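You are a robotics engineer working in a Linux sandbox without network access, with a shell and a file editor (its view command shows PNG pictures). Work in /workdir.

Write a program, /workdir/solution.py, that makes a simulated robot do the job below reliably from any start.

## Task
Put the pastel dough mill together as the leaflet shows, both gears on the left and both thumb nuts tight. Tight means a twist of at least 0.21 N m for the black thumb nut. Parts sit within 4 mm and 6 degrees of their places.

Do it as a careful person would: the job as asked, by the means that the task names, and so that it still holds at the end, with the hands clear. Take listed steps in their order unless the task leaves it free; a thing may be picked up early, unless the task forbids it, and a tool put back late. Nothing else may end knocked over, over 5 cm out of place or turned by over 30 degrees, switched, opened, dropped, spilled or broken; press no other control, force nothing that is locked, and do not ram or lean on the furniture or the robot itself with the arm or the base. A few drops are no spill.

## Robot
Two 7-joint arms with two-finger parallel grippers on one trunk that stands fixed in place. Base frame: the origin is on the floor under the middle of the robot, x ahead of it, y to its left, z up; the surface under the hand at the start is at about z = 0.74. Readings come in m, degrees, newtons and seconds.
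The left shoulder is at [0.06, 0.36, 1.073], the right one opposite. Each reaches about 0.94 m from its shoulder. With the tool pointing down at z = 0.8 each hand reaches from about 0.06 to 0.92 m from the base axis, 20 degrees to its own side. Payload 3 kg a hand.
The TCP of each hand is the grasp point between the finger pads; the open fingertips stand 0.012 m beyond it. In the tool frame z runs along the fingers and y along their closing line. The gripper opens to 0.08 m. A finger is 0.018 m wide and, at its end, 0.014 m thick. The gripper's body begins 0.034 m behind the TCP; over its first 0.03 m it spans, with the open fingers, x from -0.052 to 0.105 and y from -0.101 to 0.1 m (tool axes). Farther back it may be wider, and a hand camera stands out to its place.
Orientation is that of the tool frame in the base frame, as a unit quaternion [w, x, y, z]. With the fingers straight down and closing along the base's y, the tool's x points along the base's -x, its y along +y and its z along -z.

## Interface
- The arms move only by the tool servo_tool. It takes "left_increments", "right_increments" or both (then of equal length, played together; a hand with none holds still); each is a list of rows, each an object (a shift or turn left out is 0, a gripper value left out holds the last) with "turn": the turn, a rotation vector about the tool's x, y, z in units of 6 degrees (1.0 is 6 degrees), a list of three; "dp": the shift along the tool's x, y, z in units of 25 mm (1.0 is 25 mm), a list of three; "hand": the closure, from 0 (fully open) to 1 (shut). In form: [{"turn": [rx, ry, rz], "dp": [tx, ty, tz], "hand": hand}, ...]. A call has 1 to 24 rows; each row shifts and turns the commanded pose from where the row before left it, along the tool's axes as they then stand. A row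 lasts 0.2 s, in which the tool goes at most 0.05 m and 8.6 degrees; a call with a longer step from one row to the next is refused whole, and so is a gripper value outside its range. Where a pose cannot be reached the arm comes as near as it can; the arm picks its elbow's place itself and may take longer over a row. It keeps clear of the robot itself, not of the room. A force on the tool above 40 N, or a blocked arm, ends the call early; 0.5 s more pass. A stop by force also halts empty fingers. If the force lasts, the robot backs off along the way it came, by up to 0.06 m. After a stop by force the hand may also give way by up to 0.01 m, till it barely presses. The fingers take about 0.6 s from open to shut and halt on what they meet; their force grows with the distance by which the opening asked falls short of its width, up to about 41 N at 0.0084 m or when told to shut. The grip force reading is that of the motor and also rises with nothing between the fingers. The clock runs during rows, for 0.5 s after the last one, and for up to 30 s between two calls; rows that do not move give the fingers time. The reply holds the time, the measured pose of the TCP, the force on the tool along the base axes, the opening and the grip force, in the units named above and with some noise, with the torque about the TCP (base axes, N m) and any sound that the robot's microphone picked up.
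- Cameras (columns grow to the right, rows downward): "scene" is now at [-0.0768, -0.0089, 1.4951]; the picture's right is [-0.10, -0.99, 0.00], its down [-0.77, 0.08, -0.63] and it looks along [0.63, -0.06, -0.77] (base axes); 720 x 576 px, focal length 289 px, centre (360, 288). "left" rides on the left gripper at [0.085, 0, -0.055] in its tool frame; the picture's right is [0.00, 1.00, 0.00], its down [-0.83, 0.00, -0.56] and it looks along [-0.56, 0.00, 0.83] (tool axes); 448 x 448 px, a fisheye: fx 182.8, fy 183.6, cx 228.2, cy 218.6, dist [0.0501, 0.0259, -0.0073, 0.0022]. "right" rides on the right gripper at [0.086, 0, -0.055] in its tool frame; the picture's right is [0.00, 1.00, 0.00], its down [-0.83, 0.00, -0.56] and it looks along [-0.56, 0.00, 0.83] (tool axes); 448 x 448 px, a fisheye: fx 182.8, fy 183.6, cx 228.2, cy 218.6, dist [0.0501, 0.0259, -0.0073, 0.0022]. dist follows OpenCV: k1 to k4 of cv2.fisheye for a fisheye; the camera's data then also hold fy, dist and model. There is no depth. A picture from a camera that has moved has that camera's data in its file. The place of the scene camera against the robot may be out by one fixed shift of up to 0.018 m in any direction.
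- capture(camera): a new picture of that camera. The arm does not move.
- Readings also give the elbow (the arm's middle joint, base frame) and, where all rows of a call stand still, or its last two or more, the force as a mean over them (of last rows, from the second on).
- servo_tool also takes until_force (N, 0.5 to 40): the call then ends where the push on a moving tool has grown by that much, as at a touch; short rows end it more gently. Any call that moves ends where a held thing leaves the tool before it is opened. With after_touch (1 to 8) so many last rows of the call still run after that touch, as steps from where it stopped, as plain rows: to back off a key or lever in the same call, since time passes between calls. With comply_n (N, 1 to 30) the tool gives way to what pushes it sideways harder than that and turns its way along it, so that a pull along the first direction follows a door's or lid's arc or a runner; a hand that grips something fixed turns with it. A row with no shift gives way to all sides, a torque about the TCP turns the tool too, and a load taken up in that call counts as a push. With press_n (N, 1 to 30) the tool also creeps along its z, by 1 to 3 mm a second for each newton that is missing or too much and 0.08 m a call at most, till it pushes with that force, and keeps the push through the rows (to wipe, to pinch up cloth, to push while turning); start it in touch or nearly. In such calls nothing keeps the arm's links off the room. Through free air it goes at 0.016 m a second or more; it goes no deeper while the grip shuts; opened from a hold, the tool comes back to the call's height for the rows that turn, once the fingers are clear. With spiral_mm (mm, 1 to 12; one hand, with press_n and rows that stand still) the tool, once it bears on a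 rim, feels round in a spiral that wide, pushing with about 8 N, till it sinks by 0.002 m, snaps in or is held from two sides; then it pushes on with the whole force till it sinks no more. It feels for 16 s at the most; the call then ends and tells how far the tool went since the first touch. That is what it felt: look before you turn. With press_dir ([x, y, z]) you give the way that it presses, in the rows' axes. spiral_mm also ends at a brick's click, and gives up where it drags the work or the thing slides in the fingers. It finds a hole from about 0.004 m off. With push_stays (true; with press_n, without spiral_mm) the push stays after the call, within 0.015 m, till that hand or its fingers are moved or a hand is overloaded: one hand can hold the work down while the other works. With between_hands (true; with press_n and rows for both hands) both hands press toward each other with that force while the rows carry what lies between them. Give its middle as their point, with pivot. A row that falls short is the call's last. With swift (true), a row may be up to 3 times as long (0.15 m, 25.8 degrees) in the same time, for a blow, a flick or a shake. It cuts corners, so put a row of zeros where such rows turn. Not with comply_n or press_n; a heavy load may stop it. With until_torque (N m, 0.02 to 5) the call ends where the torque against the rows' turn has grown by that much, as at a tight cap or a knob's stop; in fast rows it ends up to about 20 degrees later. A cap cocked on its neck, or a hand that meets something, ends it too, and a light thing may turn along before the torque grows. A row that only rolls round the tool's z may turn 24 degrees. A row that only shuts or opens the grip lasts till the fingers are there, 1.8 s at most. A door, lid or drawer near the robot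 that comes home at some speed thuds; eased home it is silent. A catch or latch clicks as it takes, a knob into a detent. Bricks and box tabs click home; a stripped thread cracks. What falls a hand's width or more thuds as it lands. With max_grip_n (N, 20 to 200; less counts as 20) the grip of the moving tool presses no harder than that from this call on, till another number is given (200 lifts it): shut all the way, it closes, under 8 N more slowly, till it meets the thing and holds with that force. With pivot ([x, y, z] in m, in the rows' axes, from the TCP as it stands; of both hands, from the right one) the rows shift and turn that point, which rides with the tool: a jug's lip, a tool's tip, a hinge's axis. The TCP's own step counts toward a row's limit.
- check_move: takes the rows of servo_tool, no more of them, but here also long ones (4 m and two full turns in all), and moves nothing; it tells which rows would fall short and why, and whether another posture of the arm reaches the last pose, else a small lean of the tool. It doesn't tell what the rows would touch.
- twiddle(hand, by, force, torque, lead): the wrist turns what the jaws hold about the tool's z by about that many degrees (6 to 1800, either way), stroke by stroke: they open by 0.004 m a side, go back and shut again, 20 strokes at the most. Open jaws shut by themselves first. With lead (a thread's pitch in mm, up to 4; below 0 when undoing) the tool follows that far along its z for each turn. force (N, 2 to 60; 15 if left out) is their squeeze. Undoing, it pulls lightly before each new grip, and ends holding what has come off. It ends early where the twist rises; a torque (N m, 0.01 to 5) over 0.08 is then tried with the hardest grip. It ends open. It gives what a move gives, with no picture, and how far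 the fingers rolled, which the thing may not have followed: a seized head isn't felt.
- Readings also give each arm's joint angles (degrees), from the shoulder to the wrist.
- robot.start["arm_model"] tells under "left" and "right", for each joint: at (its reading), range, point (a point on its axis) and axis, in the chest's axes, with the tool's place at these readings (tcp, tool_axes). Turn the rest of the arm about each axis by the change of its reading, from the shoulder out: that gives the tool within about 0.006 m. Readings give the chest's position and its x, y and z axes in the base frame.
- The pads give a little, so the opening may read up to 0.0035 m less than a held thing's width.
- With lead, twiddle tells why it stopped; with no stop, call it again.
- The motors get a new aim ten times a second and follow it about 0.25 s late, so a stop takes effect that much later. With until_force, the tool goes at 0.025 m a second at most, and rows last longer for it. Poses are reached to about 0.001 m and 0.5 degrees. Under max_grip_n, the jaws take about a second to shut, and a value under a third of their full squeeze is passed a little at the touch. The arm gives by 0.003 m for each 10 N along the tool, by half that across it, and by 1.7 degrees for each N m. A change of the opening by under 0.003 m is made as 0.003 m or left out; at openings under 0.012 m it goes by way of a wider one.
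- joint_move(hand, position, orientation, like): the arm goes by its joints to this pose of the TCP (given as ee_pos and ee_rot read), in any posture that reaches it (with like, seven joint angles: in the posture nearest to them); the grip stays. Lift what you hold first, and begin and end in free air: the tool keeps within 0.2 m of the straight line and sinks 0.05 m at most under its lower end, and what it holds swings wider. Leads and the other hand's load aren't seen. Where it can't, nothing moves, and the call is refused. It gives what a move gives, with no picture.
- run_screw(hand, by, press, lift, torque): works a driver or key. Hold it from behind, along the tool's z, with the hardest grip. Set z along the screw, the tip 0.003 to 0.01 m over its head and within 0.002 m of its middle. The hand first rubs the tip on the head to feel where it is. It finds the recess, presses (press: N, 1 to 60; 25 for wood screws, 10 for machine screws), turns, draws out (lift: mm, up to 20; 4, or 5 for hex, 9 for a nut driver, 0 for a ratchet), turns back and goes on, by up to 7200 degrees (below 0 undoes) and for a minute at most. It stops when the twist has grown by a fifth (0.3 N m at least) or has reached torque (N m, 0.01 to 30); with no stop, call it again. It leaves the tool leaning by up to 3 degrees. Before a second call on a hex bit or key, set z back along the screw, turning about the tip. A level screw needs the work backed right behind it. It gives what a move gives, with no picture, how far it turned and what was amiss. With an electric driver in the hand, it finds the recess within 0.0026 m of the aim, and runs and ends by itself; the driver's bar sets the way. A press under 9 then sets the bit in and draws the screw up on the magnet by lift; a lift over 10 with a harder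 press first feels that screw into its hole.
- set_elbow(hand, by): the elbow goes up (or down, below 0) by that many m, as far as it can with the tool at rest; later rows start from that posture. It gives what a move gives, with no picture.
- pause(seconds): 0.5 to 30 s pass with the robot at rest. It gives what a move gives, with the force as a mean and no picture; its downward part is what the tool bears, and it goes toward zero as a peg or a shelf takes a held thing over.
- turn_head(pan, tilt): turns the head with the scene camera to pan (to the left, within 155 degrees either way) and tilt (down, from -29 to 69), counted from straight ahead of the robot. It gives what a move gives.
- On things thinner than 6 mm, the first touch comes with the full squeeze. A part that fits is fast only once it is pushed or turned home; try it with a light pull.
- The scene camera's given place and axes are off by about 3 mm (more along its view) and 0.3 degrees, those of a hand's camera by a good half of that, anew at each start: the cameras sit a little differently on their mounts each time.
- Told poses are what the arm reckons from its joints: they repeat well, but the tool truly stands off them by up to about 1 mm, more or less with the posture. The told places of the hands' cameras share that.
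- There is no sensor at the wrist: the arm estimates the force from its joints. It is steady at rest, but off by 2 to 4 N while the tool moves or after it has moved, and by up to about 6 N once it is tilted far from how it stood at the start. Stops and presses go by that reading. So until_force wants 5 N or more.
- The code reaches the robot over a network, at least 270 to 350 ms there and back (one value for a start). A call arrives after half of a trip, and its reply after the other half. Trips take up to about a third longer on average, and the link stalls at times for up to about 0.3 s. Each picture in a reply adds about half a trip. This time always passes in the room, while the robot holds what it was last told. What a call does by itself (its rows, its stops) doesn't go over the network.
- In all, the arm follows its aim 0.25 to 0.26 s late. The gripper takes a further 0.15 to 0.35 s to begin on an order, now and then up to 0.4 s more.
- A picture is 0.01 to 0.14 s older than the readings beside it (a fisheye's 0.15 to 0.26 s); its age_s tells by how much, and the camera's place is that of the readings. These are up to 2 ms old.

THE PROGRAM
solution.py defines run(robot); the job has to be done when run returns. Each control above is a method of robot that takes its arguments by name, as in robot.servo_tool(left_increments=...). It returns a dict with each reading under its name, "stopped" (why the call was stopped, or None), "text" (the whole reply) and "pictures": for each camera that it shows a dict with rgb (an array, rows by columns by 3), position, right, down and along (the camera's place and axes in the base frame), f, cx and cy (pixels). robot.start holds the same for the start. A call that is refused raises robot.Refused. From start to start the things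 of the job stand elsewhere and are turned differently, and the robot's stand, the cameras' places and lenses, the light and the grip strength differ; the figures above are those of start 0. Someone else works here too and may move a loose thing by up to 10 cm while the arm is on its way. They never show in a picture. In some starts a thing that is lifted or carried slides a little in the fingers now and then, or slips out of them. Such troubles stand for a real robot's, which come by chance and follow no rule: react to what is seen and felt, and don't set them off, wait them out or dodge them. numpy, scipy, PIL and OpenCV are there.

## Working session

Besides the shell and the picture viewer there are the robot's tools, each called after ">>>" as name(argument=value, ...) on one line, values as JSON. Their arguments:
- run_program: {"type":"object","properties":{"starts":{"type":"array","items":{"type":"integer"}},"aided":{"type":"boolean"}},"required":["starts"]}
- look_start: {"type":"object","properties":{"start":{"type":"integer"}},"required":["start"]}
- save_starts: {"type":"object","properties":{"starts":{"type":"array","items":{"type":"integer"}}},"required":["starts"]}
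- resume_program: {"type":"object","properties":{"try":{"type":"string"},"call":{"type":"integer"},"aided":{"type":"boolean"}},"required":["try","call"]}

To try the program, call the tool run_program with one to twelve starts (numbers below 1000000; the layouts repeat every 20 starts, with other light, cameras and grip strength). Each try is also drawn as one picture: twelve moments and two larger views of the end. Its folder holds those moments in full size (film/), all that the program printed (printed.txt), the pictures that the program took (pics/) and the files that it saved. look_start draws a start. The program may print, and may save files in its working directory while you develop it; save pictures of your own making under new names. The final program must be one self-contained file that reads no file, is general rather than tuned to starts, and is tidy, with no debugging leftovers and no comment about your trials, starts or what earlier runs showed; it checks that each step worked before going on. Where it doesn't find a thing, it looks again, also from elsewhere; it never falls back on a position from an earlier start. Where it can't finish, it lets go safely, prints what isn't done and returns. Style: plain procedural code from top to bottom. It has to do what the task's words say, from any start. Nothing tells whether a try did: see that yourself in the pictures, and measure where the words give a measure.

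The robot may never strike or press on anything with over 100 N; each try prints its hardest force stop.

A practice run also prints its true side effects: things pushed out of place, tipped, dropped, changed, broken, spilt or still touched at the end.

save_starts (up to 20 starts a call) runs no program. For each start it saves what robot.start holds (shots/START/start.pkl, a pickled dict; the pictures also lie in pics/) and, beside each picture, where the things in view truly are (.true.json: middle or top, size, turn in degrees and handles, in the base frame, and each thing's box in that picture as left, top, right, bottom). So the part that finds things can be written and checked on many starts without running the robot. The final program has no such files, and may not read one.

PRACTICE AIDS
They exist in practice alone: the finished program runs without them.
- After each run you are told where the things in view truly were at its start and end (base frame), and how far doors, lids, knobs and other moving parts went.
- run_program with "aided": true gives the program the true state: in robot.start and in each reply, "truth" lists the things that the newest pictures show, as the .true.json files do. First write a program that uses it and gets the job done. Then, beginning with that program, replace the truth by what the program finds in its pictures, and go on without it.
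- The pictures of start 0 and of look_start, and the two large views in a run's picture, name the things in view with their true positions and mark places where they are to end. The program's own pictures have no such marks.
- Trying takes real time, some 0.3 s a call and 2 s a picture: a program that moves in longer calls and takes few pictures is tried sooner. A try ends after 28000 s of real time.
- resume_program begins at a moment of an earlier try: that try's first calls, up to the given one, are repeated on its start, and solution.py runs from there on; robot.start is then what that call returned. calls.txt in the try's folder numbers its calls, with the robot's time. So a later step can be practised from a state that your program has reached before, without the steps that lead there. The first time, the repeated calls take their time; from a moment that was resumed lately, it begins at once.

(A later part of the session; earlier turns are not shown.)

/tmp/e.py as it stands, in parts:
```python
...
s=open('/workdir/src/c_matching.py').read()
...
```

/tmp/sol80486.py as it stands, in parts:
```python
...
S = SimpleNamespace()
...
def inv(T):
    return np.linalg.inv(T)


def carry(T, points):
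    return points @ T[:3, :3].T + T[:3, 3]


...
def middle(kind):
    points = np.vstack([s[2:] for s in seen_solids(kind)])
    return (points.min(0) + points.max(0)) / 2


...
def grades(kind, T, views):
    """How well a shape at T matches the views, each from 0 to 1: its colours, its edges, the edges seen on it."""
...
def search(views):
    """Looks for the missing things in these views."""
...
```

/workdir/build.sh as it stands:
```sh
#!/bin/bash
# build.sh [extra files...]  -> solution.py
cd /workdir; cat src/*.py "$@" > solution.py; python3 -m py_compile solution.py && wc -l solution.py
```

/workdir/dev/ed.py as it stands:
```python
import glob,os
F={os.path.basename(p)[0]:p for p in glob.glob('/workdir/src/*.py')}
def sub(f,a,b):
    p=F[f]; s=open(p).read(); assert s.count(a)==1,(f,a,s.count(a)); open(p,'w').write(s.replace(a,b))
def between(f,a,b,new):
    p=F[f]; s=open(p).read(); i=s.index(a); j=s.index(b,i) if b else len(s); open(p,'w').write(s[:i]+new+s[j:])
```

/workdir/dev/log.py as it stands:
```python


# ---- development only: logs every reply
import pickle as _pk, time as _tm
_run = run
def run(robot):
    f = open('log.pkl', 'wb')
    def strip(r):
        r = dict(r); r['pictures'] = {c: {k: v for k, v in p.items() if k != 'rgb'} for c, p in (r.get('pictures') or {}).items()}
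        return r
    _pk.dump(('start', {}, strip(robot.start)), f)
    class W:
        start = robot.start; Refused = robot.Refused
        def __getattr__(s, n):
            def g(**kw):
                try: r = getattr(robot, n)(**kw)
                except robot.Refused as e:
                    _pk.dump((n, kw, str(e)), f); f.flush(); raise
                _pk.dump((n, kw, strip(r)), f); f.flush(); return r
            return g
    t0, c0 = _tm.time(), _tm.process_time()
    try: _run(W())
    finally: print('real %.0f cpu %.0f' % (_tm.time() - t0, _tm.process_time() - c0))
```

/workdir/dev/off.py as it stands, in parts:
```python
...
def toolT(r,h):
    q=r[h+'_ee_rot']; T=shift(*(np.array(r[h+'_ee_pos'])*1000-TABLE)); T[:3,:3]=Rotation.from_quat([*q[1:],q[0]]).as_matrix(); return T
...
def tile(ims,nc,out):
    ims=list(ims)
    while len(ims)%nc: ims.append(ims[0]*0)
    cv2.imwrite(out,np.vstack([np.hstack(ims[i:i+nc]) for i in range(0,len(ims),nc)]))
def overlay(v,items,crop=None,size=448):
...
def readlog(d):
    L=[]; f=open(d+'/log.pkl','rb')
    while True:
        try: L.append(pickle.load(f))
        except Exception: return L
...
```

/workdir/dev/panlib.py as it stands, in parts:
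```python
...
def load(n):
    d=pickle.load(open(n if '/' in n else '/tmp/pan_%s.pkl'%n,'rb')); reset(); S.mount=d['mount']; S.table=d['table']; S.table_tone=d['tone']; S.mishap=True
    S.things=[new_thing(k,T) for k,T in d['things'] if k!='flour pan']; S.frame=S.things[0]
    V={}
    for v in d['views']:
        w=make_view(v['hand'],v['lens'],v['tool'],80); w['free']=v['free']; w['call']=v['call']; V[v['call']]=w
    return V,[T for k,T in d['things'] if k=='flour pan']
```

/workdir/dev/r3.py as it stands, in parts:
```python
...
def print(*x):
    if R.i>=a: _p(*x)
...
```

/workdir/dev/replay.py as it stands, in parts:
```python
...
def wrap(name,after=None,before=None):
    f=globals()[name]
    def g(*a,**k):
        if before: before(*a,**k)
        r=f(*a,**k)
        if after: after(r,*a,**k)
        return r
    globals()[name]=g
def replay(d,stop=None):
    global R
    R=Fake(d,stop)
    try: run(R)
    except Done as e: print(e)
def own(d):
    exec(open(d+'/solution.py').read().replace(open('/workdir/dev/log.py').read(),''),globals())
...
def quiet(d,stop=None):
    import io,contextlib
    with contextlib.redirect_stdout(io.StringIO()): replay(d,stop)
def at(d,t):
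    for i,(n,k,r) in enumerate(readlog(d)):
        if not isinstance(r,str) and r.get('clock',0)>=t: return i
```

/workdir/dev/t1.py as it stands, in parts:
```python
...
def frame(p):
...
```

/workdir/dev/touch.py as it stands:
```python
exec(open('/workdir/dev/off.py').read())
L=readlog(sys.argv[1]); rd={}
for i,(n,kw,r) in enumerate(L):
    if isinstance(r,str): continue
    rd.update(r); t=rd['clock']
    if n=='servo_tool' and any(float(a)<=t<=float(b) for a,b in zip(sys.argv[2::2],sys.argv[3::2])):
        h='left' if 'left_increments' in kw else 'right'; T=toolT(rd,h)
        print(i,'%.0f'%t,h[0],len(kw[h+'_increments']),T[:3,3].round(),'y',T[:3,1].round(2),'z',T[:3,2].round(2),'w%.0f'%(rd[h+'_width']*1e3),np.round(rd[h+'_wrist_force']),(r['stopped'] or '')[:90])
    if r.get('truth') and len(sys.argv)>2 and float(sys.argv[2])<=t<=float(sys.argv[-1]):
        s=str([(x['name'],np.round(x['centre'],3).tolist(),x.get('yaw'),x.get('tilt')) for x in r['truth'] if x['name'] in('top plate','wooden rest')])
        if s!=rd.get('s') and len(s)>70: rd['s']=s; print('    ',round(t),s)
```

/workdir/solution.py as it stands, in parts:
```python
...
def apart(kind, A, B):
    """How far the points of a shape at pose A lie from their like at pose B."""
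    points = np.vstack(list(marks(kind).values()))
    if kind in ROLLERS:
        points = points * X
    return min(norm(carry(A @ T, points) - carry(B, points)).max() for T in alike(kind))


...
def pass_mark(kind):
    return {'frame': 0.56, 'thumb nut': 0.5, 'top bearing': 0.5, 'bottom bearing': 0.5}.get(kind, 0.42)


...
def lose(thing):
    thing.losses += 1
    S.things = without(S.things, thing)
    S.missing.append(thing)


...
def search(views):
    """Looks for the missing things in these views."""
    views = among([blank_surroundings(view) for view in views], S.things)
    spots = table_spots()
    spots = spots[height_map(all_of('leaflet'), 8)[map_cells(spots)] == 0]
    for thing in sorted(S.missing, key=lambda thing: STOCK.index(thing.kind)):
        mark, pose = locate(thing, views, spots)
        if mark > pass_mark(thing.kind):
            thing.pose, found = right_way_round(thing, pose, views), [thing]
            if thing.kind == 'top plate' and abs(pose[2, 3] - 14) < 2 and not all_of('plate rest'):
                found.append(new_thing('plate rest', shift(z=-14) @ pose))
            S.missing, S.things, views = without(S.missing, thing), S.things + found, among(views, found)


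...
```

>>> resume_program(try="064_start38", call=117, aided=true)

```text
start 38: the program ran to its end; ended at 532 s after 97 calls; force stops 0; side effects: none; picture: runs/065_start38/film.png
truly, at the start (base frame, m): flour pan middle [0.582, 0.177, 0.751], turned -120.0 degrees; bottom bearing middle [0.603, -0.11, 0.751], turned 123.0 degrees; bottom bearing middle [0.565, 0.002, 0.751], turned -71.0 degrees; hand wheel roller middle [0.676, -0.247, 0.769], turned -9.0 degrees; spacer block middle [0.474, 0.26, 0.761], turned 88.0 degrees; spacer block middle [0.345, 0.106, 0.761], turned 132.0 degrees; plain roller middle [0.401, -0.261, 0.78], turned -87.0 degrees; top bearing middle [0.342, 0.254, 0.761], turned 175.0 degrees; top bearing middle [0.409, 0.265, 0.761], turned -9.0 degrees; top plate middle [0.286, -0.035, 0.758], turned -110.0 degrees; black thumb nut middle [0.323, -0.254, 0.752], turned 86.0 degrees; black thumb nut middle [0.318, -0.381, 0.752], turned -91.0 degrees; leaflet middle [0.761, 0.24, 0.873], turned -93.0 degrees; roller rest middle [0.441, -0.265, 0.761], turned -87.0 degrees
truly, at the end (base frame, m): flour pan middle [0.459, -0.049, 0.759], turned 90.0 degrees; bottom bearing middle [0.458, -0.125, 0.791], turned 90.0 degrees; bottom bearing middle [0.458, 0.025, 0.791], turned 90.0 degrees; hand wheel roller middle [0.458, -0.067, 0.802], turned -90.0 degrees; spacer block middle [0.474, 0.26, 0.761], turned 88.0 degrees; spacer block middle [0.345, 0.106, 0.761], turned 132.0 degrees; plain roller middle [0.401, -0.262, 0.78], turned -88.0 degrees; top bearing middle [0.342, 0.254, 0.761], turned 175.0 degrees; top bearing middle [0.409, 0.265, 0.761], turned -9.0 degrees; top plate middle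 [0.286, -0.035, 0.758], turned -110.0 degrees; black thumb nut middle [0.323, -0.254, 0.752], turned 86.0 degrees; black thumb nut middle [0.318, -0.381, 0.752], turned -91.0 degrees
   botto 66,-67,7 up-0.0,0.7,0.8 move w36/36 ln25
   botto 182,-350,0 up0.0,0.0,1.0 fit
bottom bearing True
   hand  202,-193,27 up0.1,0.0,1.0 fit
hand wheel roller True
real 254 cpu 22
```

```bash
cd /workdir; cat > /tmp/q4.py <<'E'
exec(open('/workdir/dev/off.py').read())
for d in sorted(glob.glob('runs/064_*')):
    L=readlog(d); rd={}; out=[]
    for i,(n,kw,r) in enumerate(L):
        if isinstance(r,str): continue
        rd.update(r); t=rd['clock']
        if n=='servo_tool':
            h='left' if 'left_increments' in kw else 'right'; T=toolT(rd,h); st=r['stopped'] or ''
            if kw.get('press_n')==8: out.append('%.0f drag%s'%(t,'(stop)' if st else ''))
            if st and 'until_force' not in kw and 'left the tool' not in st: out.append('%.0f STOP %s %s w%.0f'%(t,st[:70],T[:3,3].round(),rd[h+'_width']*1e3))
            elif st and re.search(r'\b4\d(\.\d)? N',st) if (re:=__import__('re')) else 0: out.append('%.0f HARD %s %s'%(t,st[:70],T[:3,3].round()))
        if 'thud' in r.get('text',''): out.append('%.0f thud'%t)
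    print(d[9:],'; '.join(out))
E
timeout 250 python3 /tmp/q4.py; for s in 24 36 30; do echo == $s; grep -n "drop" runs/064_start$s/story.txt | tail -1; awk '/drop/{n=NR} {a[NR]=$0} END{for(i=n+1;i<=NR && i<n+9;i++) print a[i]}' runs/064_start$s/story.txt | cut -c1-100; done
```

```text
start21 320 thud
start24 175 thud; 282 drag(stop); 282 HARD stopped in row 18 (left hand): the force on the tool passed its limit  [601.  32.  36.]; 612 thud; 613 thud
start25 290 thud; 613 thud; 1161 thud
start27 424 thud; 1059 thud; 1322 thud; 1656 thud; 1892 thud; 2708 thud; 2745 drag
start28 182 thud; 385 drag; 426 drag; 467 drag; 509 drag; 564 drag; 779 HARD stopped in row 4 (right hand): the force on the tool passed its limit  [ 440. -119.   20.]; 1538 thud; 1763 thud; 2139 thud
start29 432 thud; 718 thud; 928 thud
start30 523 thud; 1141 thud
start33 230 thud; 1295 thud
start36 176 thud; 269 drag; 330 drag; 766 thud; 768 thud
start37 297 thud; 1314 thud
start38 186 thud; 256 thud; 306 drag
start39 299 thud; 850 thud; 1079 thud; 1144 drag; 1764 thud
== 24
11:612 drop -58,50,162 up0.0,0.0,1.0
715 spacer block 119,407,1 up-0.0,-0.0,1.0 True w21/21 ln0
794 plain roller -76,-285,39 up-0.0,0.0,1.0 False w40/40 ln8
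861 thumb nut -111,-143,1 up-0.0,-0.0,1.0 False w31/31 ln0
960 top plate -134,45,15 up0.0,0.0,1.0 False w58/58 ln8
997 top plate 72,260,0 up0.0,-0.0,1.0 False w58/58 ln0
1058 !! no spacer block could be got hold of as it lay
1105 !! no spacer block could be got hold of as it lay
1148 !! no spacer block could be got hold of as it lay
== 36
14:766 drop -46,81,172 up-0.0,-0.0,1.0
779 plain roller -38,-300,41 up0.0,0.0,1.0 False w40/40 ln8
847 top bearing -140,180,-0 up0.0,-0.0,1.0 False w21/21 ln8
912 top plate -150,-14,15 up0.0,0.0,1.0 False w58/58 ln8
978 top plate 202,-70,0 up0.0,0.0,1.0 False w58/58 ln0
1040 top plate 202,-90,0 up0.0,0.0,1.0 False w58/58 ln0
1102 !! no spacer block could be got hold of as it lay
1155 !! no spacer block could be got hold of as it lay
1199 !! no spacer block could be got hold of as it lay
== 30
25:1137 drop -29,84,172 up-0.0,0.0,1.0
1226 top bearing -71,234,1 up-0.0,0.0,1.0 True w14/14 ln0
1393 !! no top bearing is to be seen
1495 !! no top bearing is to be seen
1603 !! no top bearing is to be seen
1711 !! no top bearing is to be seen
1805 !! no top bearing is to be seen
1916 !! no top bearing is to be seen
2009 !! no top bearing is to be seen
```

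```bash
cd /workdir; cat > /tmp/q5.py <<'E'
exec(open('/workdir/dev/replay.py').read())
d='/workdir/runs/064_start'+sys.argv[1]; os.chdir('/tmp'); own(d); rec=[]
def aft(r,thing,views,spots):
    if thing.losses: rec.append((S.read['clock'],thing.kind,r[0],r[1],views,dict(S.mount)))
wrap('locate',aft)
quiet(d,at(d,float(sys.argv[2])))
ims=[]
for t,k,m,T,views,mt in rec:
    print(sys.argv[1],round(t),k,'%.2f'%m,grades(k,T,views).round(2),'rel',(inv(S.frame.pose)@T)[:3,3].round(),T[2,:3].round(1),len(views))
t,k,m,T,views,mt=rec[-1]
for v in views[:3]: ims+= [overlay(v,[(k,T)],(carry(T,middle(k)),60),300)]
tile(ims,3,'/workdir/viz/ph%s.png'%sys.argv[1])
pickle.dump((rec[-1],{k:v for k,v in vars(S).items() if k!='robot'}),open('/tmp/ph%s.pkl'%sys.argv[1],'wb'))
E
timeout 400 python3 /tmp/q5.py 24 700 & timeout 400 python3 /tmp/q5.py 36 779; wait; python3 -c "
import cv2,numpy as np; cv2.imwrite('viz/ph.png',np.vstack([cv2.imread('viz/ph24.png'),cv2.imread('viz/ph36.png')]))"; timeout 100 python3 dev/touch.py runs/064_start24 274 286 | cut -c1-220;  timeout 100 python3 dev/touch.py runs/064_start28 375 390 420 430 770 782| cut -c1-220; sed -n 1,14p runs/064_start28/story.txt | cut -c1-100
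```

```text
24 202 bottom bearing 0.74 [0.8  0.64 0.9 ] rel [52. 66.  8.] [-0.  0.  1.] 3
24 299 bottom bearing 0.80 [0.81 0.74 0.91] rel [87. 40.  1.] [-0.  0.  1.] 3
24 342 bottom bearing 0.74 [0.82 0.64 0.85] rel [123.  43.  22.] [-0.  0. -1.] 3
24 626 spacer block 0.28 [-0.    0.43  0.58] rel [ 7. 72. 62.] [-0. -0.  1.] 3
24 665 spacer block 0.39 [0.3  0.33 0.83] rel [-195. -135.   26.] [ 0. -0.  1.] 6
36 190 bottom bearing 0.70 [0.75 0.65 0.75] rel [-0. 75. 40.] [-0.  0.  1.] 3
36 247 bottom bearing 0.77 [0.88 0.68 0.75] rel [ 87. -30.  11.] [-0.  1. -0.] 3
36 298 bottom bearing 0.80 [0.85 0.76 0.78] rel [  89. -100.   10.] [ 0.  1. -0.] 3
36 358 bottom bearing 0.78 [0.8  0.76 0.79] rel [  83. -168.   11.] [-0.  1. -0.] 3
36 664 spacer block 0.75 [0.72 0.73 0.89] rel [-42. 188.  -0.] [ 0. -0.  1.] 3
36 779 spacer block 0.44 [0.   0.7  0.85] rel [-0. 75. 62.] [-0.  0.  1.] 3
117 275 l 21 [562.  60.  53.] y [-0.26  0.97  0.  ] z [-0.33 -0.09 -0.94] w0 [-0. -1. -0.] 
     275 [('top plate', [0.374, 0.045, 0.758], -108.0, 0), ('wooden rest', [0.374, 0.045, 0.747], -108.0, 0)]
118 277 l 9 [563.  60.  44.] y [-0.26  0.97  0.  ] z [-0.33 -0.09 -0.94] w0 [ 0. -0.  0.] stopped in row 9 (left hand): the force on the tool changed by as much as was asked; the c
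119 282 l 24 [601.  32.  36.] y [-0.26  0.97  0.  ] z [-0.33 -0.08 -0.94] w3 [ 0. -0. -0.] stopped in row 18 (left hand): the force on the tool passed its limit at 40 N (the reading
120 283 l 3 [594.  38.  48.] y [-0.26  0.97  0.  ] z [-0.33 -0.08 -0.94] w0 [ 0. -0. -2.] 
121 284 l 1 [594.  38.  48.] y [-0.26  0.97  0.  ] z [-0.33 -0.08 -0.94] w8 [ 0. -0. -2.] 
149 378 r 13 [ 661. -143.   44.] y [0.01 1.   0.  ] z [-0.  0. -1.] w0 [-0. -1.  0.] 
     378 [('top plate', [0.439, 0.024, 0.758], -80.0, 0), ('wooden rest', [0.439, 0.024, 0.747], -80.0, 0)]
150 381 r 10 [ 661. -143.   33.] y [ 0.01  1.   -0.  ] z [ 0.01 -0.   -1.  ] w0 [ 0. -3.  1.] stopped in row 10 (right hand): the force on the tool changed by as much as was asked; the
151 385 r 16 [ 688. -180.   33.] y [-0.  1. -0.] z [ 0.01  0.   -1.  ] w0 [-4.  1.  8.] 
152 386 r 3 [ 684. -176.   41.] y [-0.  1. -0.] z [ 0.01 -0.   -1.  ] w0 [-0. -1. -2.] 
153 388 r 1 [ 684. -176.   41.] y [-0.  1. -0.] z [ 0.01 -0.   -1.  ] w8 [-0. -1. -2.] 
166 422 r 10 [ 685. -179.   33.] y [-0.  1. -0.] z [ 0. -0. -1.] w0 [ 2. -1.  0.] stopped in row 9 (right hand): the force on the tool changed by as much as was asked; the 
167 426 r 15 [ 690. -223.   33.] y [-0.  1. -0.] z [ 0.  0. -1.] w0 [-0.  2.  8.] 
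168 428 r 3 [ 688. -218.   42.] y [-0.  1. -0.] z [ 0. -0. -1.] w0 [ 1. -2. -0.] 
169 429 r 1 [ 688. -218.   41.] y [-0.  1. -0.] z [ 0. -0. -1.] w8 [ 0. -2. -0.] 
298 775 r 24 [ 439. -120.   46.] y [-0.86 -0.5   0.  ] z [-0.  0. -1.] w31 [2. 0. 0.] 
299 776 r 2 [ 439. -120.   46.] y [-0.86 -0.5   0.  ] z [-0.  0. -1.] w31 [ 2. -0.  0.] 
300 778 r 5 [ 440. -119.   23.] y [-0.86 -0.5   0.  ] z [-0.  0. -1.] w31 [ 1. -0.  2.] 
301 779 r 5 [ 440. -119.   20.] y [-0.86 -0.5   0.  ] z [-0.  0. -1.] w31 [-1.  0.  1.] stopped in row 4 (right hand): the force on the tool passed its limit at 40 N (the reading
302 781 r 1 [ 440. -119.   20.] y [-0.86 -0.5   0.  ] z [-0.  0. -1.] w39 [-1. -0.  0.] 
182 drop -0,75,132 up0.0,0.0,1.0
222 bottom bearing 129,-79,0 up0.0,0.0,1.0 False w36/36 ln8
260 bottom bearing -6,-470,-0 up0.0,0.0,1.0 True w21/21 ln0
284 drop 26,-182,110 up0.0,-0.0,1.0
298 hand wheel roller 104,-228,39 up0.0,0.0,1.0 False w40/40 ln0
386 !! no bottom bearing could be got hold of as it lay
428 !! no bottom bearing could be got hold of as it lay
468 !! no bottom bearing could be got hold of as it lay
510 !! no bottom bearing could be got hold of as it lay
566 !! no bottom bearing could be got hold of as it lay
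583 plain roller 29,-239,39 up-0.0,0.0,1.0 False w40/40 ln0
641 top bearing 51,177,1 up0.0,-0.0,1.0 False w21/21 ln0
670 !! the top bearing slipped out of the fingers
687 spacer block -19,175,1 up0.0,0.0,1.0 False w21/21 ln0
```

View /workdir/viz/ph.png

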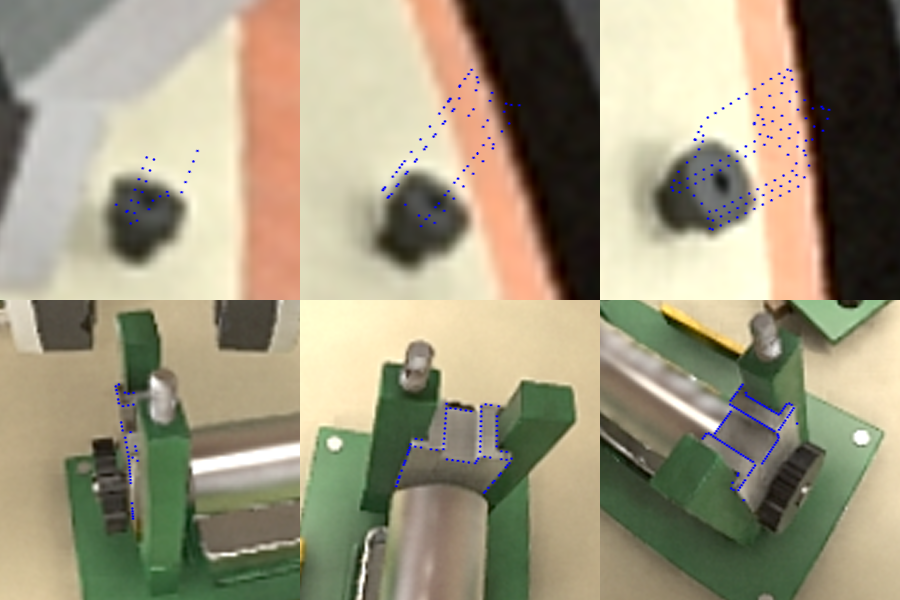

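```bash
cd /workdir; cat > /tmp/e.py <<'E'
exec(open('/workdir/dev/ed.py').read())
sub('f','''    """Looks for the missing things in these views."""''','''    """Looks for the missing things in these views. A match on a thing's twin doesn't count."""''')
sub('f','''        if mark > pass_mark(thing.kind):
            thing.pose, found =''','''        twins = [other.pose for other in S.things if other.kind == thing.kind]
        if mark > pass_mark(thing.kind) and all(apart(thing.kind, pose, twin) > 12 for twin in twins):
            thing.pose, found =''')
E
python3 /tmp/e.py; timeout 300 python3 - <<'E'
exec(open('/workdir/dev/off.py').read())
(t,k,m,T,views,mt),st=pickle.load(open('/tmp/ph36.pkl','rb')); vars(S).update(st); S.mount=mt
ph=[x for x in S.things if x.kind==k and not x.seated]; print([ (x.kind,x.seated,(inv(S.frame.pose)@x.pose)[:3,3].round()) for x in S.things if x.kind==k],[x.kind for x in S.missing])
for x in ph: lose(x)
search(views); print('missing after search:',[x.kind for x in S.missing])
E
./build.sh; awk 'length>120' solution.py | wc -l; grep -nE "pickle|open\(|truth|development|story" solution.py | head; python3 -m pyflakes solution.py 2>/dev/null | head; cp solution.py old/solution_066.py; cp -r src old/src_066
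```

```text
[('spacer block', True, array([-0., 75., 62.])), ('spacer block', False, array([-0., 75., 62.]))] []
missing after search: ['spacer block']
1704 solution.py
0
```

>>> run_program(starts=[161,162,163,164,165,166,167,168,169,170,171,172])

```text
start 161: the program ran to its end; ended at 1320 s after 486 calls; force stops 0; side effects: none; picture: runs/066_start161/film.png
truly, at the start (base frame, m): flour pan middle [0.596, 0.276, 0.751], turned 98.0 degrees; bottom bearing middle [0.427, 0.25, 0.751], turned -124.0 degrees; bottom bearing middle [0.559, 0.123, 0.751], turned -72.0 degrees; hand wheel roller middle [0.747, -0.181, 0.769], turned 59.0 degrees; spacer block middle [0.724, -0.015, 0.761], turned -142.0 degrees; spacer block middle [0.618, 0.157, 0.761], turned 93.0 degrees; plain roller middle [0.543, -0.357, 0.78], turned -89.0 degrees; top bearing middle [0.516, 0.41, 0.761], turned 142.0 degrees; top bearing middle [0.5, 0.221, 0.761], turned 77.0 degrees; top plate middle [0.453, -0.076, 0.758], turned -84.0 degrees; black thumb nut middle [0.474, -0.219, 0.752], turned 86.0 degrees; black thumb nut middle [0.48, -0.31, 0.752], turned -69.0 degrees; roller rest middle [0.583, -0.363, 0.761], turned -89.0 degrees; wooden rest middle [0.453, -0.076, 0.747], turned -84.0 degrees
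truly, at the end (base frame, m): flour pan middle [0.607, -0.05, 0.759], turned 89.0 degrees; bottom bearing middle [0.608, -0.125, 0.791], turned 90.0 degrees; hand wheel roller middle [0.608, -0.067, 0.802], turned -90.0 degrees; spacer block middle [0.608, 0.025, 0.823], turned 90.0 degrees; spacer block middle [0.608, -0.125, 0.823], turned 90.0 degrees; plain roller middle [0.608, -0.043, 0.844], turned -90.0 degrees; top bearing middle [0.608, -0.125, 0.865], turned -90.0 degrees; top bearing middle [0.608, 0.024, 0.865], turned 89.0 degrees; top plate middle [0.608, -0.05, 0.872], turned -90.0 degrees; black thumb nut middle [0.586, 0.025, 0.888], turned -58.0 degrees; black thumb nut middle [0.63, -0.125, 0.888], turned 83.0 degrees
At 168 s, not everything lies where it was seen.
The thumb nut bears a twist of 0.62 N m.
The thumb nut bears a twist of 0.51 N m.
The mill is together.

start 162: the program ran to its end; ended at 1299 s after 491 calls; force stops 0; side effects: none; picture: runs/066_start162/film.png
truly, at the start (base frame, m): flour pan middle [0.514, 0.334, 0.751], turned 178.0 degrees; bottom bearing middle [0.379, 0.086, 0.751], turned -148.0 degrees; bottom bearing middle [0.516, 0.177, 0.751], turned 80.0 degrees; hand wheel roller middle [0.679, -0.29, 0.773], turned 173.0 degrees; spacer block middle [0.611, 0.124, 0.761], turned 120.0 degrees; spacer block middle [0.331, 0.302, 0.761], turned -86.0 degrees; plain roller middle [0.516, -0.236, 0.78], turned -111.0 degrees; top bearing middle [0.501, 0.251, 0.761], turned 100.0 degrees; top bearing middle [0.313, 0.239, 0.761], turned -15.0 degrees; top plate middle [0.382, -0.119, 0.758], turned -85.0 degrees; black thumb nut middle [0.395, -0.254, 0.752], turned 141.0 degrees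; black thumb nut middle [0.307, -0.26, 0.752], turned 155.0 degrees; roller rest middle [0.551, -0.256, 0.761], turned -111.0 degrees; wooden rest middle [0.382, -0.119, 0.747], turned -85.0 degrees; leaflet middle [0.83, 0.277, 0.873], turned -84.0 degrees
truly, at the end (base frame, m): flour pan middle [0.507, -0.001, 0.759], turned 90.0 degrees; bottom bearing middle [0.508, -0.076, 0.791], turned 90.0 degrees; hand wheel roller middle [0.509, -0.018, 0.802], turned -90.0 degrees; spacer block middle [0.508, 0.075, 0.823], turned 90.0 degrees; spacer block middle [0.508, -0.075, 0.823], turned -90.0 degrees; plain roller middle [0.509, 0.007, 0.844], turned -90.0 degrees; top bearing middle [0.508, 0.074, 0.865], turned 90.0 degrees; top bearing middle [0.508, -0.075, 0.865], turned 90.0 degrees; top plate middle [0.509, 0.001, 0.872], turned -90.0 degrees; black thumb nut middle [0.486, 0.075, 0.888], turned -98.0 degrees; black thumb nut middle [0.53, -0.075, 0.888], turned -97.0 degrees
The thumb nut bears a twist of 0.48 N m.
The thumb nut bears a twist of 0.51 N m.
The mill is together.

start 163: the program ran to its end; ended at 1717 s after 637 calls; force stops 0; side effects: none; picture: runs/066_start163/film.png
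truly, at the start (base frame, m): flour pan middle [0.501, 0.368, 0.751], turned -82.0 degrees; bottom bearing middle [0.592, -0.118, 0.751], turned 179.0 degrees; bottom bearing middle [0.62, 0.282, 0.751], turned -67.0 degrees; hand wheel roller middle [0.609, -0.281, 0.777], turned 58.0 degrees; spacer block middle [0.33, 0.171, 0.761], turned -118.0 degrees; spacer block middle [0.511, 0.202, 0.761], turned 177.0 degrees; plain roller middle [0.453, -0.273, 0.78], turned -89.0 degrees; top bearing middle [0.652, -0.06, 0.761], turned 80.0 degrees; top bearing middle [0.437, 0.255, 0.761], turned 25.0 degrees; top plate middle [0.377, 0.039, 0.758], turned -81.0 degrees; black thumb nut middle [0.347, -0.161, 0.752], turned -141.0 degrees; black thumb nut middle [0.384, -0.284, 0.752], turned -55.0 degrees; leaflet middle [0.802, 0.208, 0.873], turned -91.0 degrees; roller rest middle [0.493, -0.279, 0.761], turned -89.0 degrees; wooden rest middle [0.377, 0.039, 0.747], turned -81.0 degrees
truly, at the end (base frame, m): flour pan middle [0.508, 0.0, 0.759], turned -90.0 degrees; bottom bearing middle [0.508, -0.075, 0.791], turned -90.0 degrees; hand wheel roller middle [0.509, -0.018, 0.802], turned -90.0 degrees; spacer block middle [0.508, -0.075, 0.823], turned 90.0 degrees; spacer block middle [0.508, 0.075, 0.823], turned 90.0 degrees; plain roller middle [0.508, 0.007, 0.844], turned -90.0 degrees; top bearing middle [0.508, -0.075, 0.865], turned 89.0 degrees; top bearing middle [0.509, 0.074, 0.865], turned 90.0 degrees; top plate middle [0.508, -0.001, 0.872], turned 90.0 degrees; black thumb nut middle [0.486, 0.075, 0.888], turned 10.0 degrees; black thumb nut middle [0.53, -0.075, 0.888], turned 103.0 degrees
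At 154 s, the flour pan slipped out of the fingers.
At 279 s, the fingers did not get the flour pan as planned.
The thumb nut bears a twist of 0.35 N m.
The thumb nut bears a twist of 0.40 N m.
The mill is together.

start 164: the program ran to its end; ended at 1485 s after 552 calls; force stops 0; side effects: none; picture: runs/066_start164/film.png
truly, at the start (base frame, m): flour pan middle [0.511, 0.312, 0.751], turned -130.0 degrees; bottom bearing middle [0.629, 0.053, 0.751], turned -97.0 degrees; bottom bearing middle [0.408, 0.21, 0.751], turned -28.0 degrees; hand wheel roller middle [0.677, -0.085, 0.769], turned 25.0 degrees; spacer block middle [0.285, -0.051, 0.761], turned 20.0 degrees; spacer block middle [0.627, 0.407, 0.761], turned -89.0 degrees; plain roller middle [0.431, -0.277, 0.78], turned -88.0 degrees; top bearing middle [0.344, 0.215, 0.761], turned 79.0 degrees; top bearing middle [0.337, 0.281, 0.761], turned 119.0 degrees; top plate middle [0.374, 0.045, 0.758], turned -108.0 degrees; black thumb nut middle [0.398, -0.144, 0.752], turned -172.0 degrees; black thumb nut middle [0.308, -0.134, 0.752], turned -136.0 degrees; roller rest middle [0.471, -0.282, 0.761], turned -88.0 degrees; leaflet middle [0.815, 0.24, 0.873], turned -97.0 degrees; wooden rest middle [0.374, 0.045, 0.747], turned -108.0 degrees
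truly, at the end (base frame, m): flour pan middle [0.509, -0.001, 0.759], turned 90.0 degrees; bottom bearing middle [0.508, -0.075, 0.791], turned 90.0 degrees; hand wheel roller middle [0.509, -0.017, 0.802], turned -90.0 degrees; spacer block middle [0.508, 0.074, 0.823], turned 90.0 degrees; spacer block middle [0.508, -0.075, 0.823], turned -90.0 degrees; plain roller middle [0.508, 0.006, 0.844], turned -90.0 degrees; top bearing middle [0.508, 0.075, 0.865], turned -89.0 degrees; top bearing middle [0.508, -0.075, 0.865], turned 90.0 degrees; top plate middle [0.508, 0.0, 0.872], turned -90.0 degrees; black thumb nut middle [0.486, 0.075, 0.888], turned -67.0 degrees; black thumb nut middle [0.53, -0.075, 0.888], turned -81.0 degrees
At 179 s, the bottom bearing slipped out of the fingers.
At 749 s, the top bearing slipped out of the fingers.
The thumb nut bears a twist of 0.38 N m.
The thumb nut bears a twist of 0.37 N m.
The mill is together.

start 165: the program ran to its end; ended at 1171 s after 449 calls; force stops 0; side effects: none; picture: runs/066_start165/film.png
truly, at the start (base frame, m): flour pan middle [0.499, 0.249, 0.751], turned 178.0 degrees; bottom bearing middle [0.399, 0.362, 0.751], turned 27.0 degrees; bottom bearing middle [0.525, 0.45, 0.751], turned 129.0 degrees; hand wheel roller middle [0.626, -0.038, 0.769], turned 41.0 degrees; spacer block middle [0.342, 0.372, 0.761], turned -20.0 degrees; spacer block middle [0.367, 0.184, 0.761], turned -80.0 degrees; plain roller middle [0.403, -0.244, 0.78], turned -83.0 degrees; top bearing middle [0.382, 0.236, 0.761], turned -131.0 degrees; top bearing middle [0.64, 0.285, 0.761], turned 27.0 degrees; top plate middle [0.367, 0.035, 0.758], turned -91.0 degrees; black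 thumb nut middle [0.291, -0.085, 0.752], turned 3.0 degrees; black thumb nut middle [0.31, -0.162, 0.752], turned -60.0 degrees; leaflet middle [0.824, 0.336, 0.873], turned -101.0 degrees; roller rest middle [0.444, -0.246, 0.761], turned -83.0 degrees; wooden rest middle [0.367, 0.035, 0.747], turned -91.0 degrees
truly, at the end (base frame, m): flour pan middle [0.509, 0.049, 0.759], turned 90.0 degrees; bottom bearing middle [0.508, -0.025, 0.791], turned -90.0 degrees; hand wheel roller middle [0.509, 0.032, 0.802], turned -90.0 degrees; spacer block middle [0.508, -0.025, 0.823], turned 91.0 degrees; spacer block middle [0.508, 0.125, 0.823], turned 90.0 degrees; plain roller middle [0.508, 0.057, 0.844], turned -90.0 degrees; top bearing middle [0.508, 0.125, 0.865], turned 91.0 degrees; top bearing middle [0.508, -0.025, 0.865], turned 91.0 degrees; top plate middle [0.508, 0.05, 0.872], turned -90.0 degrees; black thumb nut middle [0.486, 0.125, 0.888], turned -143.0 degrees; black thumb nut middle [0.53, -0.025, 0.888], turned 87.0 degrees
The thumb nut bears a twist of 0.49 N m.
The thumb nut bears a twist of 0.35 N m.
The mill is together.

start 166: the program ran to its end; ended at 1304 s after 485 calls; force stops 0; side effects: none; picture: runs/066_start166/film.png
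truly, at the start (base frame, m): flour pan middle [0.524, 0.367, 0.751], turned 61.0 degrees; bottom bearing middle [0.787, 0.058, 0.751], turned -36.0 degrees; bottom bearing middle [0.519, 0.27, 0.751], turned 133.0 degrees; hand wheel roller middle [0.682, -0.239, 0.78], turned -55.0 degrees; spacer block middle [0.605, 0.212, 0.761], turned 173.0 degrees; spacer block middle [0.448, 0.02, 0.761], turned -112.0 degrees; plain roller middle [0.602, -0.265, 0.78], turned -55.0 degrees; top bearing middle [0.649, 0.378, 0.761], turned -170.0 degrees; top bearing middle [0.637, 0.281, 0.761], turned -68.0 degrees; top plate middle [0.525, 0.05, 0.758], turned -90.0 degrees; black thumb nut middle [0.487, -0.193, 0.752], turned -178.0 degrees; black thumb nut middle [0.471, -0.299, 0.752], turned -115.0 degrees; roller rest middle [0.639, -0.248, 0.761], turned -55.0 degrees; wooden rest middle [0.525, 0.05, 0.747], turned -90.0 degrees
truly, at the end (base frame, m): flour pan middle [0.659, 0.051, 0.759], turned -90.0 degrees; bottom bearing middle [0.658, -0.026, 0.791], turned 90.0 degrees; hand wheel roller middle [0.659, 0.033, 0.802], turned -90.0 degrees; spacer block middle [0.658, 0.125, 0.823], turned 90.0 degrees; spacer block middle [0.658, -0.025, 0.823], turned -90.0 degrees; plain roller middle [0.658, 0.057, 0.844], turned -90.0 degrees; top bearing middle [0.658, -0.025, 0.865], turned -91.0 degrees; top bearing middle [0.658, 0.125, 0.865], turned -91.0 degrees; top plate middle [0.658, 0.05, 0.872], turned -90.0 degrees; black thumb nut middle [0.636, 0.125, 0.888], turned -168.0 degrees; black thumb nut middle [0.68, -0.025, 0.888], turned -75.0 degrees
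At 538 s, not everything lies where it was seen.
The thumb nut bears a twist of 0.35 N m.
The thumb nut bears a twist of 0.36 N m.
The mill is together.

start 167: the program ran to its end; ended at 1260 s after 473 calls; force stops 0; side effects: none; picture: runs/066_start167/film.png
truly, at the start (base frame, m): flour pan middle [0.574, 0.37, 0.751], turned 100.0 degrees; bottom bearing middle [0.557, 0.214, 0.751], turned 99.0 degrees; bottom bearing middle [0.511, 0.265, 0.751], turned -175.0 degrees; hand wheel roller middle [0.646, -0.269, 0.78], turned -106.0 degrees; spacer block middle [0.485, 0.367, 0.761], turned 150.0 degrees; spacer block middle [0.626, 0.211, 0.761], turned -103.0 degrees; plain roller middle [0.576, -0.225, 0.78], turned -106.0 degrees; top bearing middle [0.365, 0.237, 0.761], turned 103.0 degrees; top bearing middle [0.422, 0.219, 0.761], turned -140.0 degrees; top plate middle [0.424, 0.086, 0.758], turned -85.0 degrees; black thumb nut middle [0.47, -0.094, 0.752], turned 169.0 degrees; black thumb nut middle [0.432, -0.211, 0.752], turned -148.0 degrees; leaflet middle [0.809, 0.326, 0.873], turned -90.0 degrees; roller rest middle [0.613, -0.242, 0.761], turned -106.0 degrees; wooden rest middle [0.424, 0.086, 0.747], turned -85.0 degrees
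truly, at the end (base frame, m): flour pan middle [0.558, 0.051, 0.759], turned 91.0 degrees; hand wheel roller middle [0.559, 0.033, 0.802], turned -90.0 degrees; spacer block middle [0.558, -0.025, 0.823], turned 90.0 degrees; spacer block middle [0.558, 0.125, 0.823], turned -90.0 degrees; plain roller middle [0.559, 0.057, 0.844], turned -90.0 degrees; top bearing middle [0.558, -0.025, 0.865], turned -91.0 degrees; top bearing middle [0.558, 0.125, 0.865], turned 89.0 degrees; top plate middle [0.559, 0.05, 0.872], turned -90.0 degrees; black thumb nut middle [0.536, 0.125, 0.888], turned -79.0 degrees; black thumb nut middle [0.58, -0.025, 0.888], turned -31.0 degrees
The thumb nut bears a twist of 0.57 N m.
The thumb nut bears a twist of 0.76 N m.
The mill is together.

start 168: the program ran to its end; ended at 1281 s after 475 calls; force stops 0; side effects: none; picture: runs/066_start168/film.png
truly, at the start (base frame, m): flour pan middle [0.736, 0.403, 0.751], turned -37.0 degrees; bottom bearing middle [0.616, 0.481, 0.751], turned 93.0 degrees; bottom bearing middle [0.738, -0.03, 0.751], turned 34.0 degrees; hand wheel roller middle [0.712, -0.195, 0.78], turned -83.0 degrees; spacer block middle [0.411, 0.235, 0.761], turned 51.0 degrees; spacer block middle [0.59, 0.225, 0.761], turned -147.0 degrees; plain roller middle [0.629, -0.182, 0.78], turned -83.0 degrees; top bearing middle [0.66, 0.228, 0.761], turned -53.0 degrees; top bearing middle [0.427, 0.334, 0.761], turned -80.0 degrees; top plate middle [0.439, 0.024, 0.758], turned -80.0 degrees; black thumb nut middle [0.511, -0.149, 0.752], turned 81.0 degrees; black thumb nut middle [0.458, -0.239, 0.752], turned 72.0 degrees; roller rest middle [0.67, -0.184, 0.761], turned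 -83.0 degrees; wooden rest middle [0.439, 0.024, 0.747], turned -80.0 degrees
truly, at the end (base frame, m): flour pan middle [0.609, 0.051, 0.759], turned -90.0 degrees; bottom bearing middle [0.608, -0.025, 0.791], turned -90.0 degrees; hand wheel roller middle [0.609, 0.032, 0.802], turned -90.0 degrees; spacer block middle [0.608, -0.025, 0.823], turned -90.0 degrees; spacer block middle [0.608, 0.125, 0.823], turned 90.0 degrees; plain roller middle [0.608, 0.056, 0.844], turned -90.0 degrees; top bearing middle [0.608, 0.125, 0.865], turned -90.0 degrees; top bearing middle [0.608, -0.026, 0.865], turned -90.0 degrees; top plate middle [0.607, 0.051, 0.872], turned -90.0 degrees; black thumb nut middle [0.586, 0.125, 0.888], turned -171.0 degrees; black thumb nut middle [0.63, -0.025, 0.888], turned 113.0 degrees
The thumb nut bears a twist of 0.38 N m.
The thumb nut bears a twist of 0.36 N m.
The mill is together.

start 169: the program ran to its end; ended at 1440 s after 540 calls; force stops 0; side effects: none; picture: runs/066_start169/film.png
truly, at the start (base frame, m): flour pan middle [0.395, 0.261, 0.751], turned -107.0 degrees; bottom bearing middle [0.603, 0.264, 0.751], turned 80.0 degrees; bottom bearing middle [0.524, 0.321, 0.751], turned -104.0 degrees; hand wheel roller middle [0.776, -0.096, 0.769], turned -124.0 degrees; spacer block middle [0.341, 0.112, 0.761], turned 110.0 degrees; spacer block middle [0.62, 0.154, 0.761], turned 93.0 degrees; plain roller middle [0.509, -0.3, 0.78], turned -96.0 degrees; top bearing middle [0.498, 0.269, 0.761], turned 173.0 degrees; top bearing middle [0.557, 0.46, 0.761], turned -102.0 degrees; top plate middle [0.424, 0.038, 0.758], turned -101.0 degrees; black thumb nut middle [0.457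, -0.161, 0.752], turned -79.0 degrees; black thumb nut middle [0.402, -0.17, 0.752], turned -12.0 degrees; wooden rest middle [0.424, 0.038, 0.747], turned -101.0 degrees; roller rest middle [0.548, -0.31, 0.761], turned -96.0 degrees; leaflet middle [0.849, 0.285, 0.873], turned -83.0 degrees
truly, at the end (base frame, m): flour pan middle [0.558, 0.0, 0.759], turned -90.0 degrees; hand wheel roller middle [0.558, -0.017, 0.802], turned -90.0 degrees; spacer block middle [0.558, -0.075, 0.823], turned 91.0 degrees; spacer block middle [0.558, 0.075, 0.823], turned -90.0 degrees; plain roller middle [0.558, 0.008, 0.844], turned -90.0 degrees; top bearing middle [0.558, 0.075, 0.865], turned -90.0 degrees; top bearing middle [0.558, -0.075, 0.865], turned -90.0 degrees; top plate middle [0.558, 0.0, 0.872], turned -90.0 degrees; black thumb nut middle [0.58, -0.075, 0.888], turned 91.0 degrees; black thumb nut middle [0.536, 0.075, 0.888], turned -23.0 degrees
At 135 s, the flour pan slipped out of the fingers.
At 377 s, the fingers did not get the hand wheel roller as planned.
At 811 s, the top plate slipped out of the fingers.
At 924 s, the fingers did not get the thumb nut as planned.
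The thumb nut bears a twist of 0.29 N m.
The thumb nut bears a twist of 0.25 N m.
The mill is together.

start 170: the program ran to its end; ended at 1274 s after 492 calls; force stops 0; side effects: none; picture: runs/066_start170/film.png
truly, at the start (base frame, m): flour pan middle [0.5, 0.148, 0.751], turned 112.0 degrees; bottom bearing middle [0.28, 0.181, 0.751], turned -126.0 degrees; bottom bearing middle [0.391, 0.24, 0.751], turned -124.0 degrees; hand wheel roller middle [0.619, -0.144, 0.769], turned 77.0 degrees; spacer block middle [0.598, 0.098, 0.761], turned -1.0 degrees; spacer block middle [0.353, 0.393, 0.761], turned 162.0 degrees; plain roller middle [0.398, -0.308, 0.78], turned -90.0 degrees; top bearing middle [0.387, 0.185, 0.761], turned -177.0 degrees; top bearing middle [0.341, 0.05, 0.761], turned 120.0 degrees; top plate middle [0.322, -0.084, 0.758], turned -78.0 degrees; black thumb nut middle [0.266, -0.261, 0.752], turned -26.0 degrees; black thumb nut middle [0.364, -0.438, 0.752], turned 84.0 degrees; leaflet middle [0.751, 0.267, 0.873], turned -84.0 degrees; roller rest middle [0.438, -0.315, 0.761], turned -90.0 degrees
truly, at the end (base frame, m): flour pan middle [0.458, -0.05, 0.759], turned 91.0 degrees; bottom bearing middle [0.458, -0.125, 0.791], turned -90.0 degrees; bottom bearing middle [0.458, 0.025, 0.791], turned 90.0 degrees; hand wheel roller middle [0.458, -0.067, 0.802], turned -90.0 degrees; spacer block middle [0.458, -0.125, 0.823], turned 90.0 degrees; spacer block middle [0.458, 0.025, 0.823], turned 90.0 degrees; plain roller middle [0.459, -0.043, 0.844], turned -90.0 degrees; top bearing middle [0.458, -0.125, 0.865], turned -91.0 degrees; top bearing middle [0.458, 0.025, 0.865], turned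 90.0 degrees; top plate middle [0.459, -0.051, 0.872], turned -90.0 degrees; black thumb nut middle [0.436, 0.025, 0.888], turned 141.0 degrees; black thumb nut middle [0.48, -0.125, 0.888], turned 175.0 degrees
The thumb nut bears a twist of 0.35 N m.
The thumb nut bears a twist of 0.50 N m.
The mill is together.

start 171: the program ran to its end; ended at 1289 s after 486 calls; force stops 0; side effects: none; picture: runs/066_start171/film.png
truly, at the start (base frame, m): flour pan middle [0.656, 0.33, 0.751], turned -144.0 degrees; bottom bearing middle [0.454, 0.088, 0.751], turned -116.0 degrees; bottom bearing middle [0.61, 0.184, 0.751], turned 80.0 degrees; hand wheel roller middle [0.778, -0.106, 0.769], turned -173.0 degrees; spacer block middle [0.711, 0.231, 0.761], turned 167.0 degrees; spacer block middle [0.456, 0.276, 0.761], turned -81.0 degrees; plain roller middle [0.577, -0.29, 0.78], turned -97.0 degrees; top bearing middle [0.481, 0.354, 0.761], turned -59.0 degrees; top bearing middle [0.528, 0.176, 0.761], turned 155.0 degrees; top plate middle [0.482, -0.071, 0.758], turned -92.0 degrees; black thumb nut middle [0.463, -0.23, 0.752], turned 90.0 degrees; black thumb nut middle [0.471, -0.381, 0.752], turned 27.0 degrees; roller rest middle [0.616, -0.301, 0.761], turned -97.0 degrees; leaflet middle [0.905, 0.277, 0.873], turned -99.0 degrees; wooden rest middle [0.482, -0.071, 0.747], turned -92.0 degrees
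truly, at the end (base frame, m): flour pan middle [0.608, -0.001, 0.759], turned 91.0 degrees; bottom bearing middle [0.608, -0.075, 0.791], turned 90.0 degrees; hand wheel roller middle [0.609, -0.017, 0.802], turned -90.0 degrees; spacer block middle [0.608, 0.075, 0.823], turned -90.0 degrees; spacer block middle [0.608, -0.076, 0.823], turned -90.0 degrees; plain roller middle [0.608, 0.007, 0.844], turned -90.0 degrees; top bearing middle [0.608, -0.075, 0.865], turned -90.0 degrees; top bearing middle [0.608, 0.075, 0.865], turned 89.0 degrees; top plate middle [0.608, -0.001, 0.872], turned 90.0 degrees; black thumb nut middle [0.586, 0.075, 0.888], turned 95.0 degrees; black thumb nut middle [0.63, -0.075, 0.888], turned 67.0 degrees
The thumb nut bears a twist of 0.39 N m.
The thumb nut bears a twist of 0.37 N m.
The mill is together.

start 172: the program ran to its end; ended at 1336 s after 491 calls; force stops 0; side effects: none; picture: runs/066_start172/film.png
truly, at the start (base frame, m): flour pan middle [0.46, 0.236, 0.751], turned 28.0 degrees; bottom bearing middle [0.484, 0.141, 0.751], turned -35.0 degrees; bottom bearing middle [0.338, 0.105, 0.751], turned -53.0 degrees; hand wheel roller middle [0.677, -0.348, 0.769], turned 66.0 degrees; spacer block middle [0.252, 0.102, 0.761], turned -43.0 degrees; spacer block middle [0.327, 0.245, 0.761], turned 24.0 degrees; plain roller middle [0.389, -0.315, 0.78], turned -91.0 degrees; top bearing middle [0.582, 0.122, 0.761], turned 91.0 degrees; top bearing middle [0.3, 0.312, 0.761], turned -81.0 degrees; top plate middle [0.287, -0.075, 0.758], turned -108.0 degrees; black thumb nut middle [0.272, -0.323, 0.752], turned 102.0 degrees; black thumb nut middle [0.317, -0.236, 0.752],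 turned 13.0 degrees; roller rest middle [0.429, -0.322, 0.761], turned -91.0 degrees; wooden rest middle [0.287, -0.075, 0.747], turned -108.0 degrees
truly, at the end (base frame, m): flour pan middle [0.458, -0.049, 0.759], turned 90.0 degrees; hand wheel roller middle [0.458, -0.068, 0.802], turned -90.0 degrees; spacer block middle [0.458, 0.025, 0.823], turned -90.0 degrees; spacer block middle [0.458, -0.125, 0.823], turned -90.0 degrees; plain roller middle [0.458, -0.044, 0.844], turned -90.0 degrees; top bearing middle [0.458, 0.025, 0.865], turned 90.0 degrees; top bearing middle [0.458, -0.126, 0.865], turned -90.0 degrees; top plate middle [0.458, -0.05, 0.872], turned -90.0 degrees; black thumb nut middle [0.48, -0.125, 0.888], turned 123.0 degrees; black thumb nut middle [0.436, 0.025, 0.888], turned 144.0 degrees; roller rest middle [0.429, -0.322, 0.761], turned -91.0 degrees
At 112 s, the fingers did not get the flour pan as planned.
At 147 s, the flour pan lies the other way up.
At 192 s, the flour pan lies the other way up.
The thumb nut bears a twist of 0.34 N m.
The thumb nut bears a twist of 0.34 N m.
The mill is together.
```

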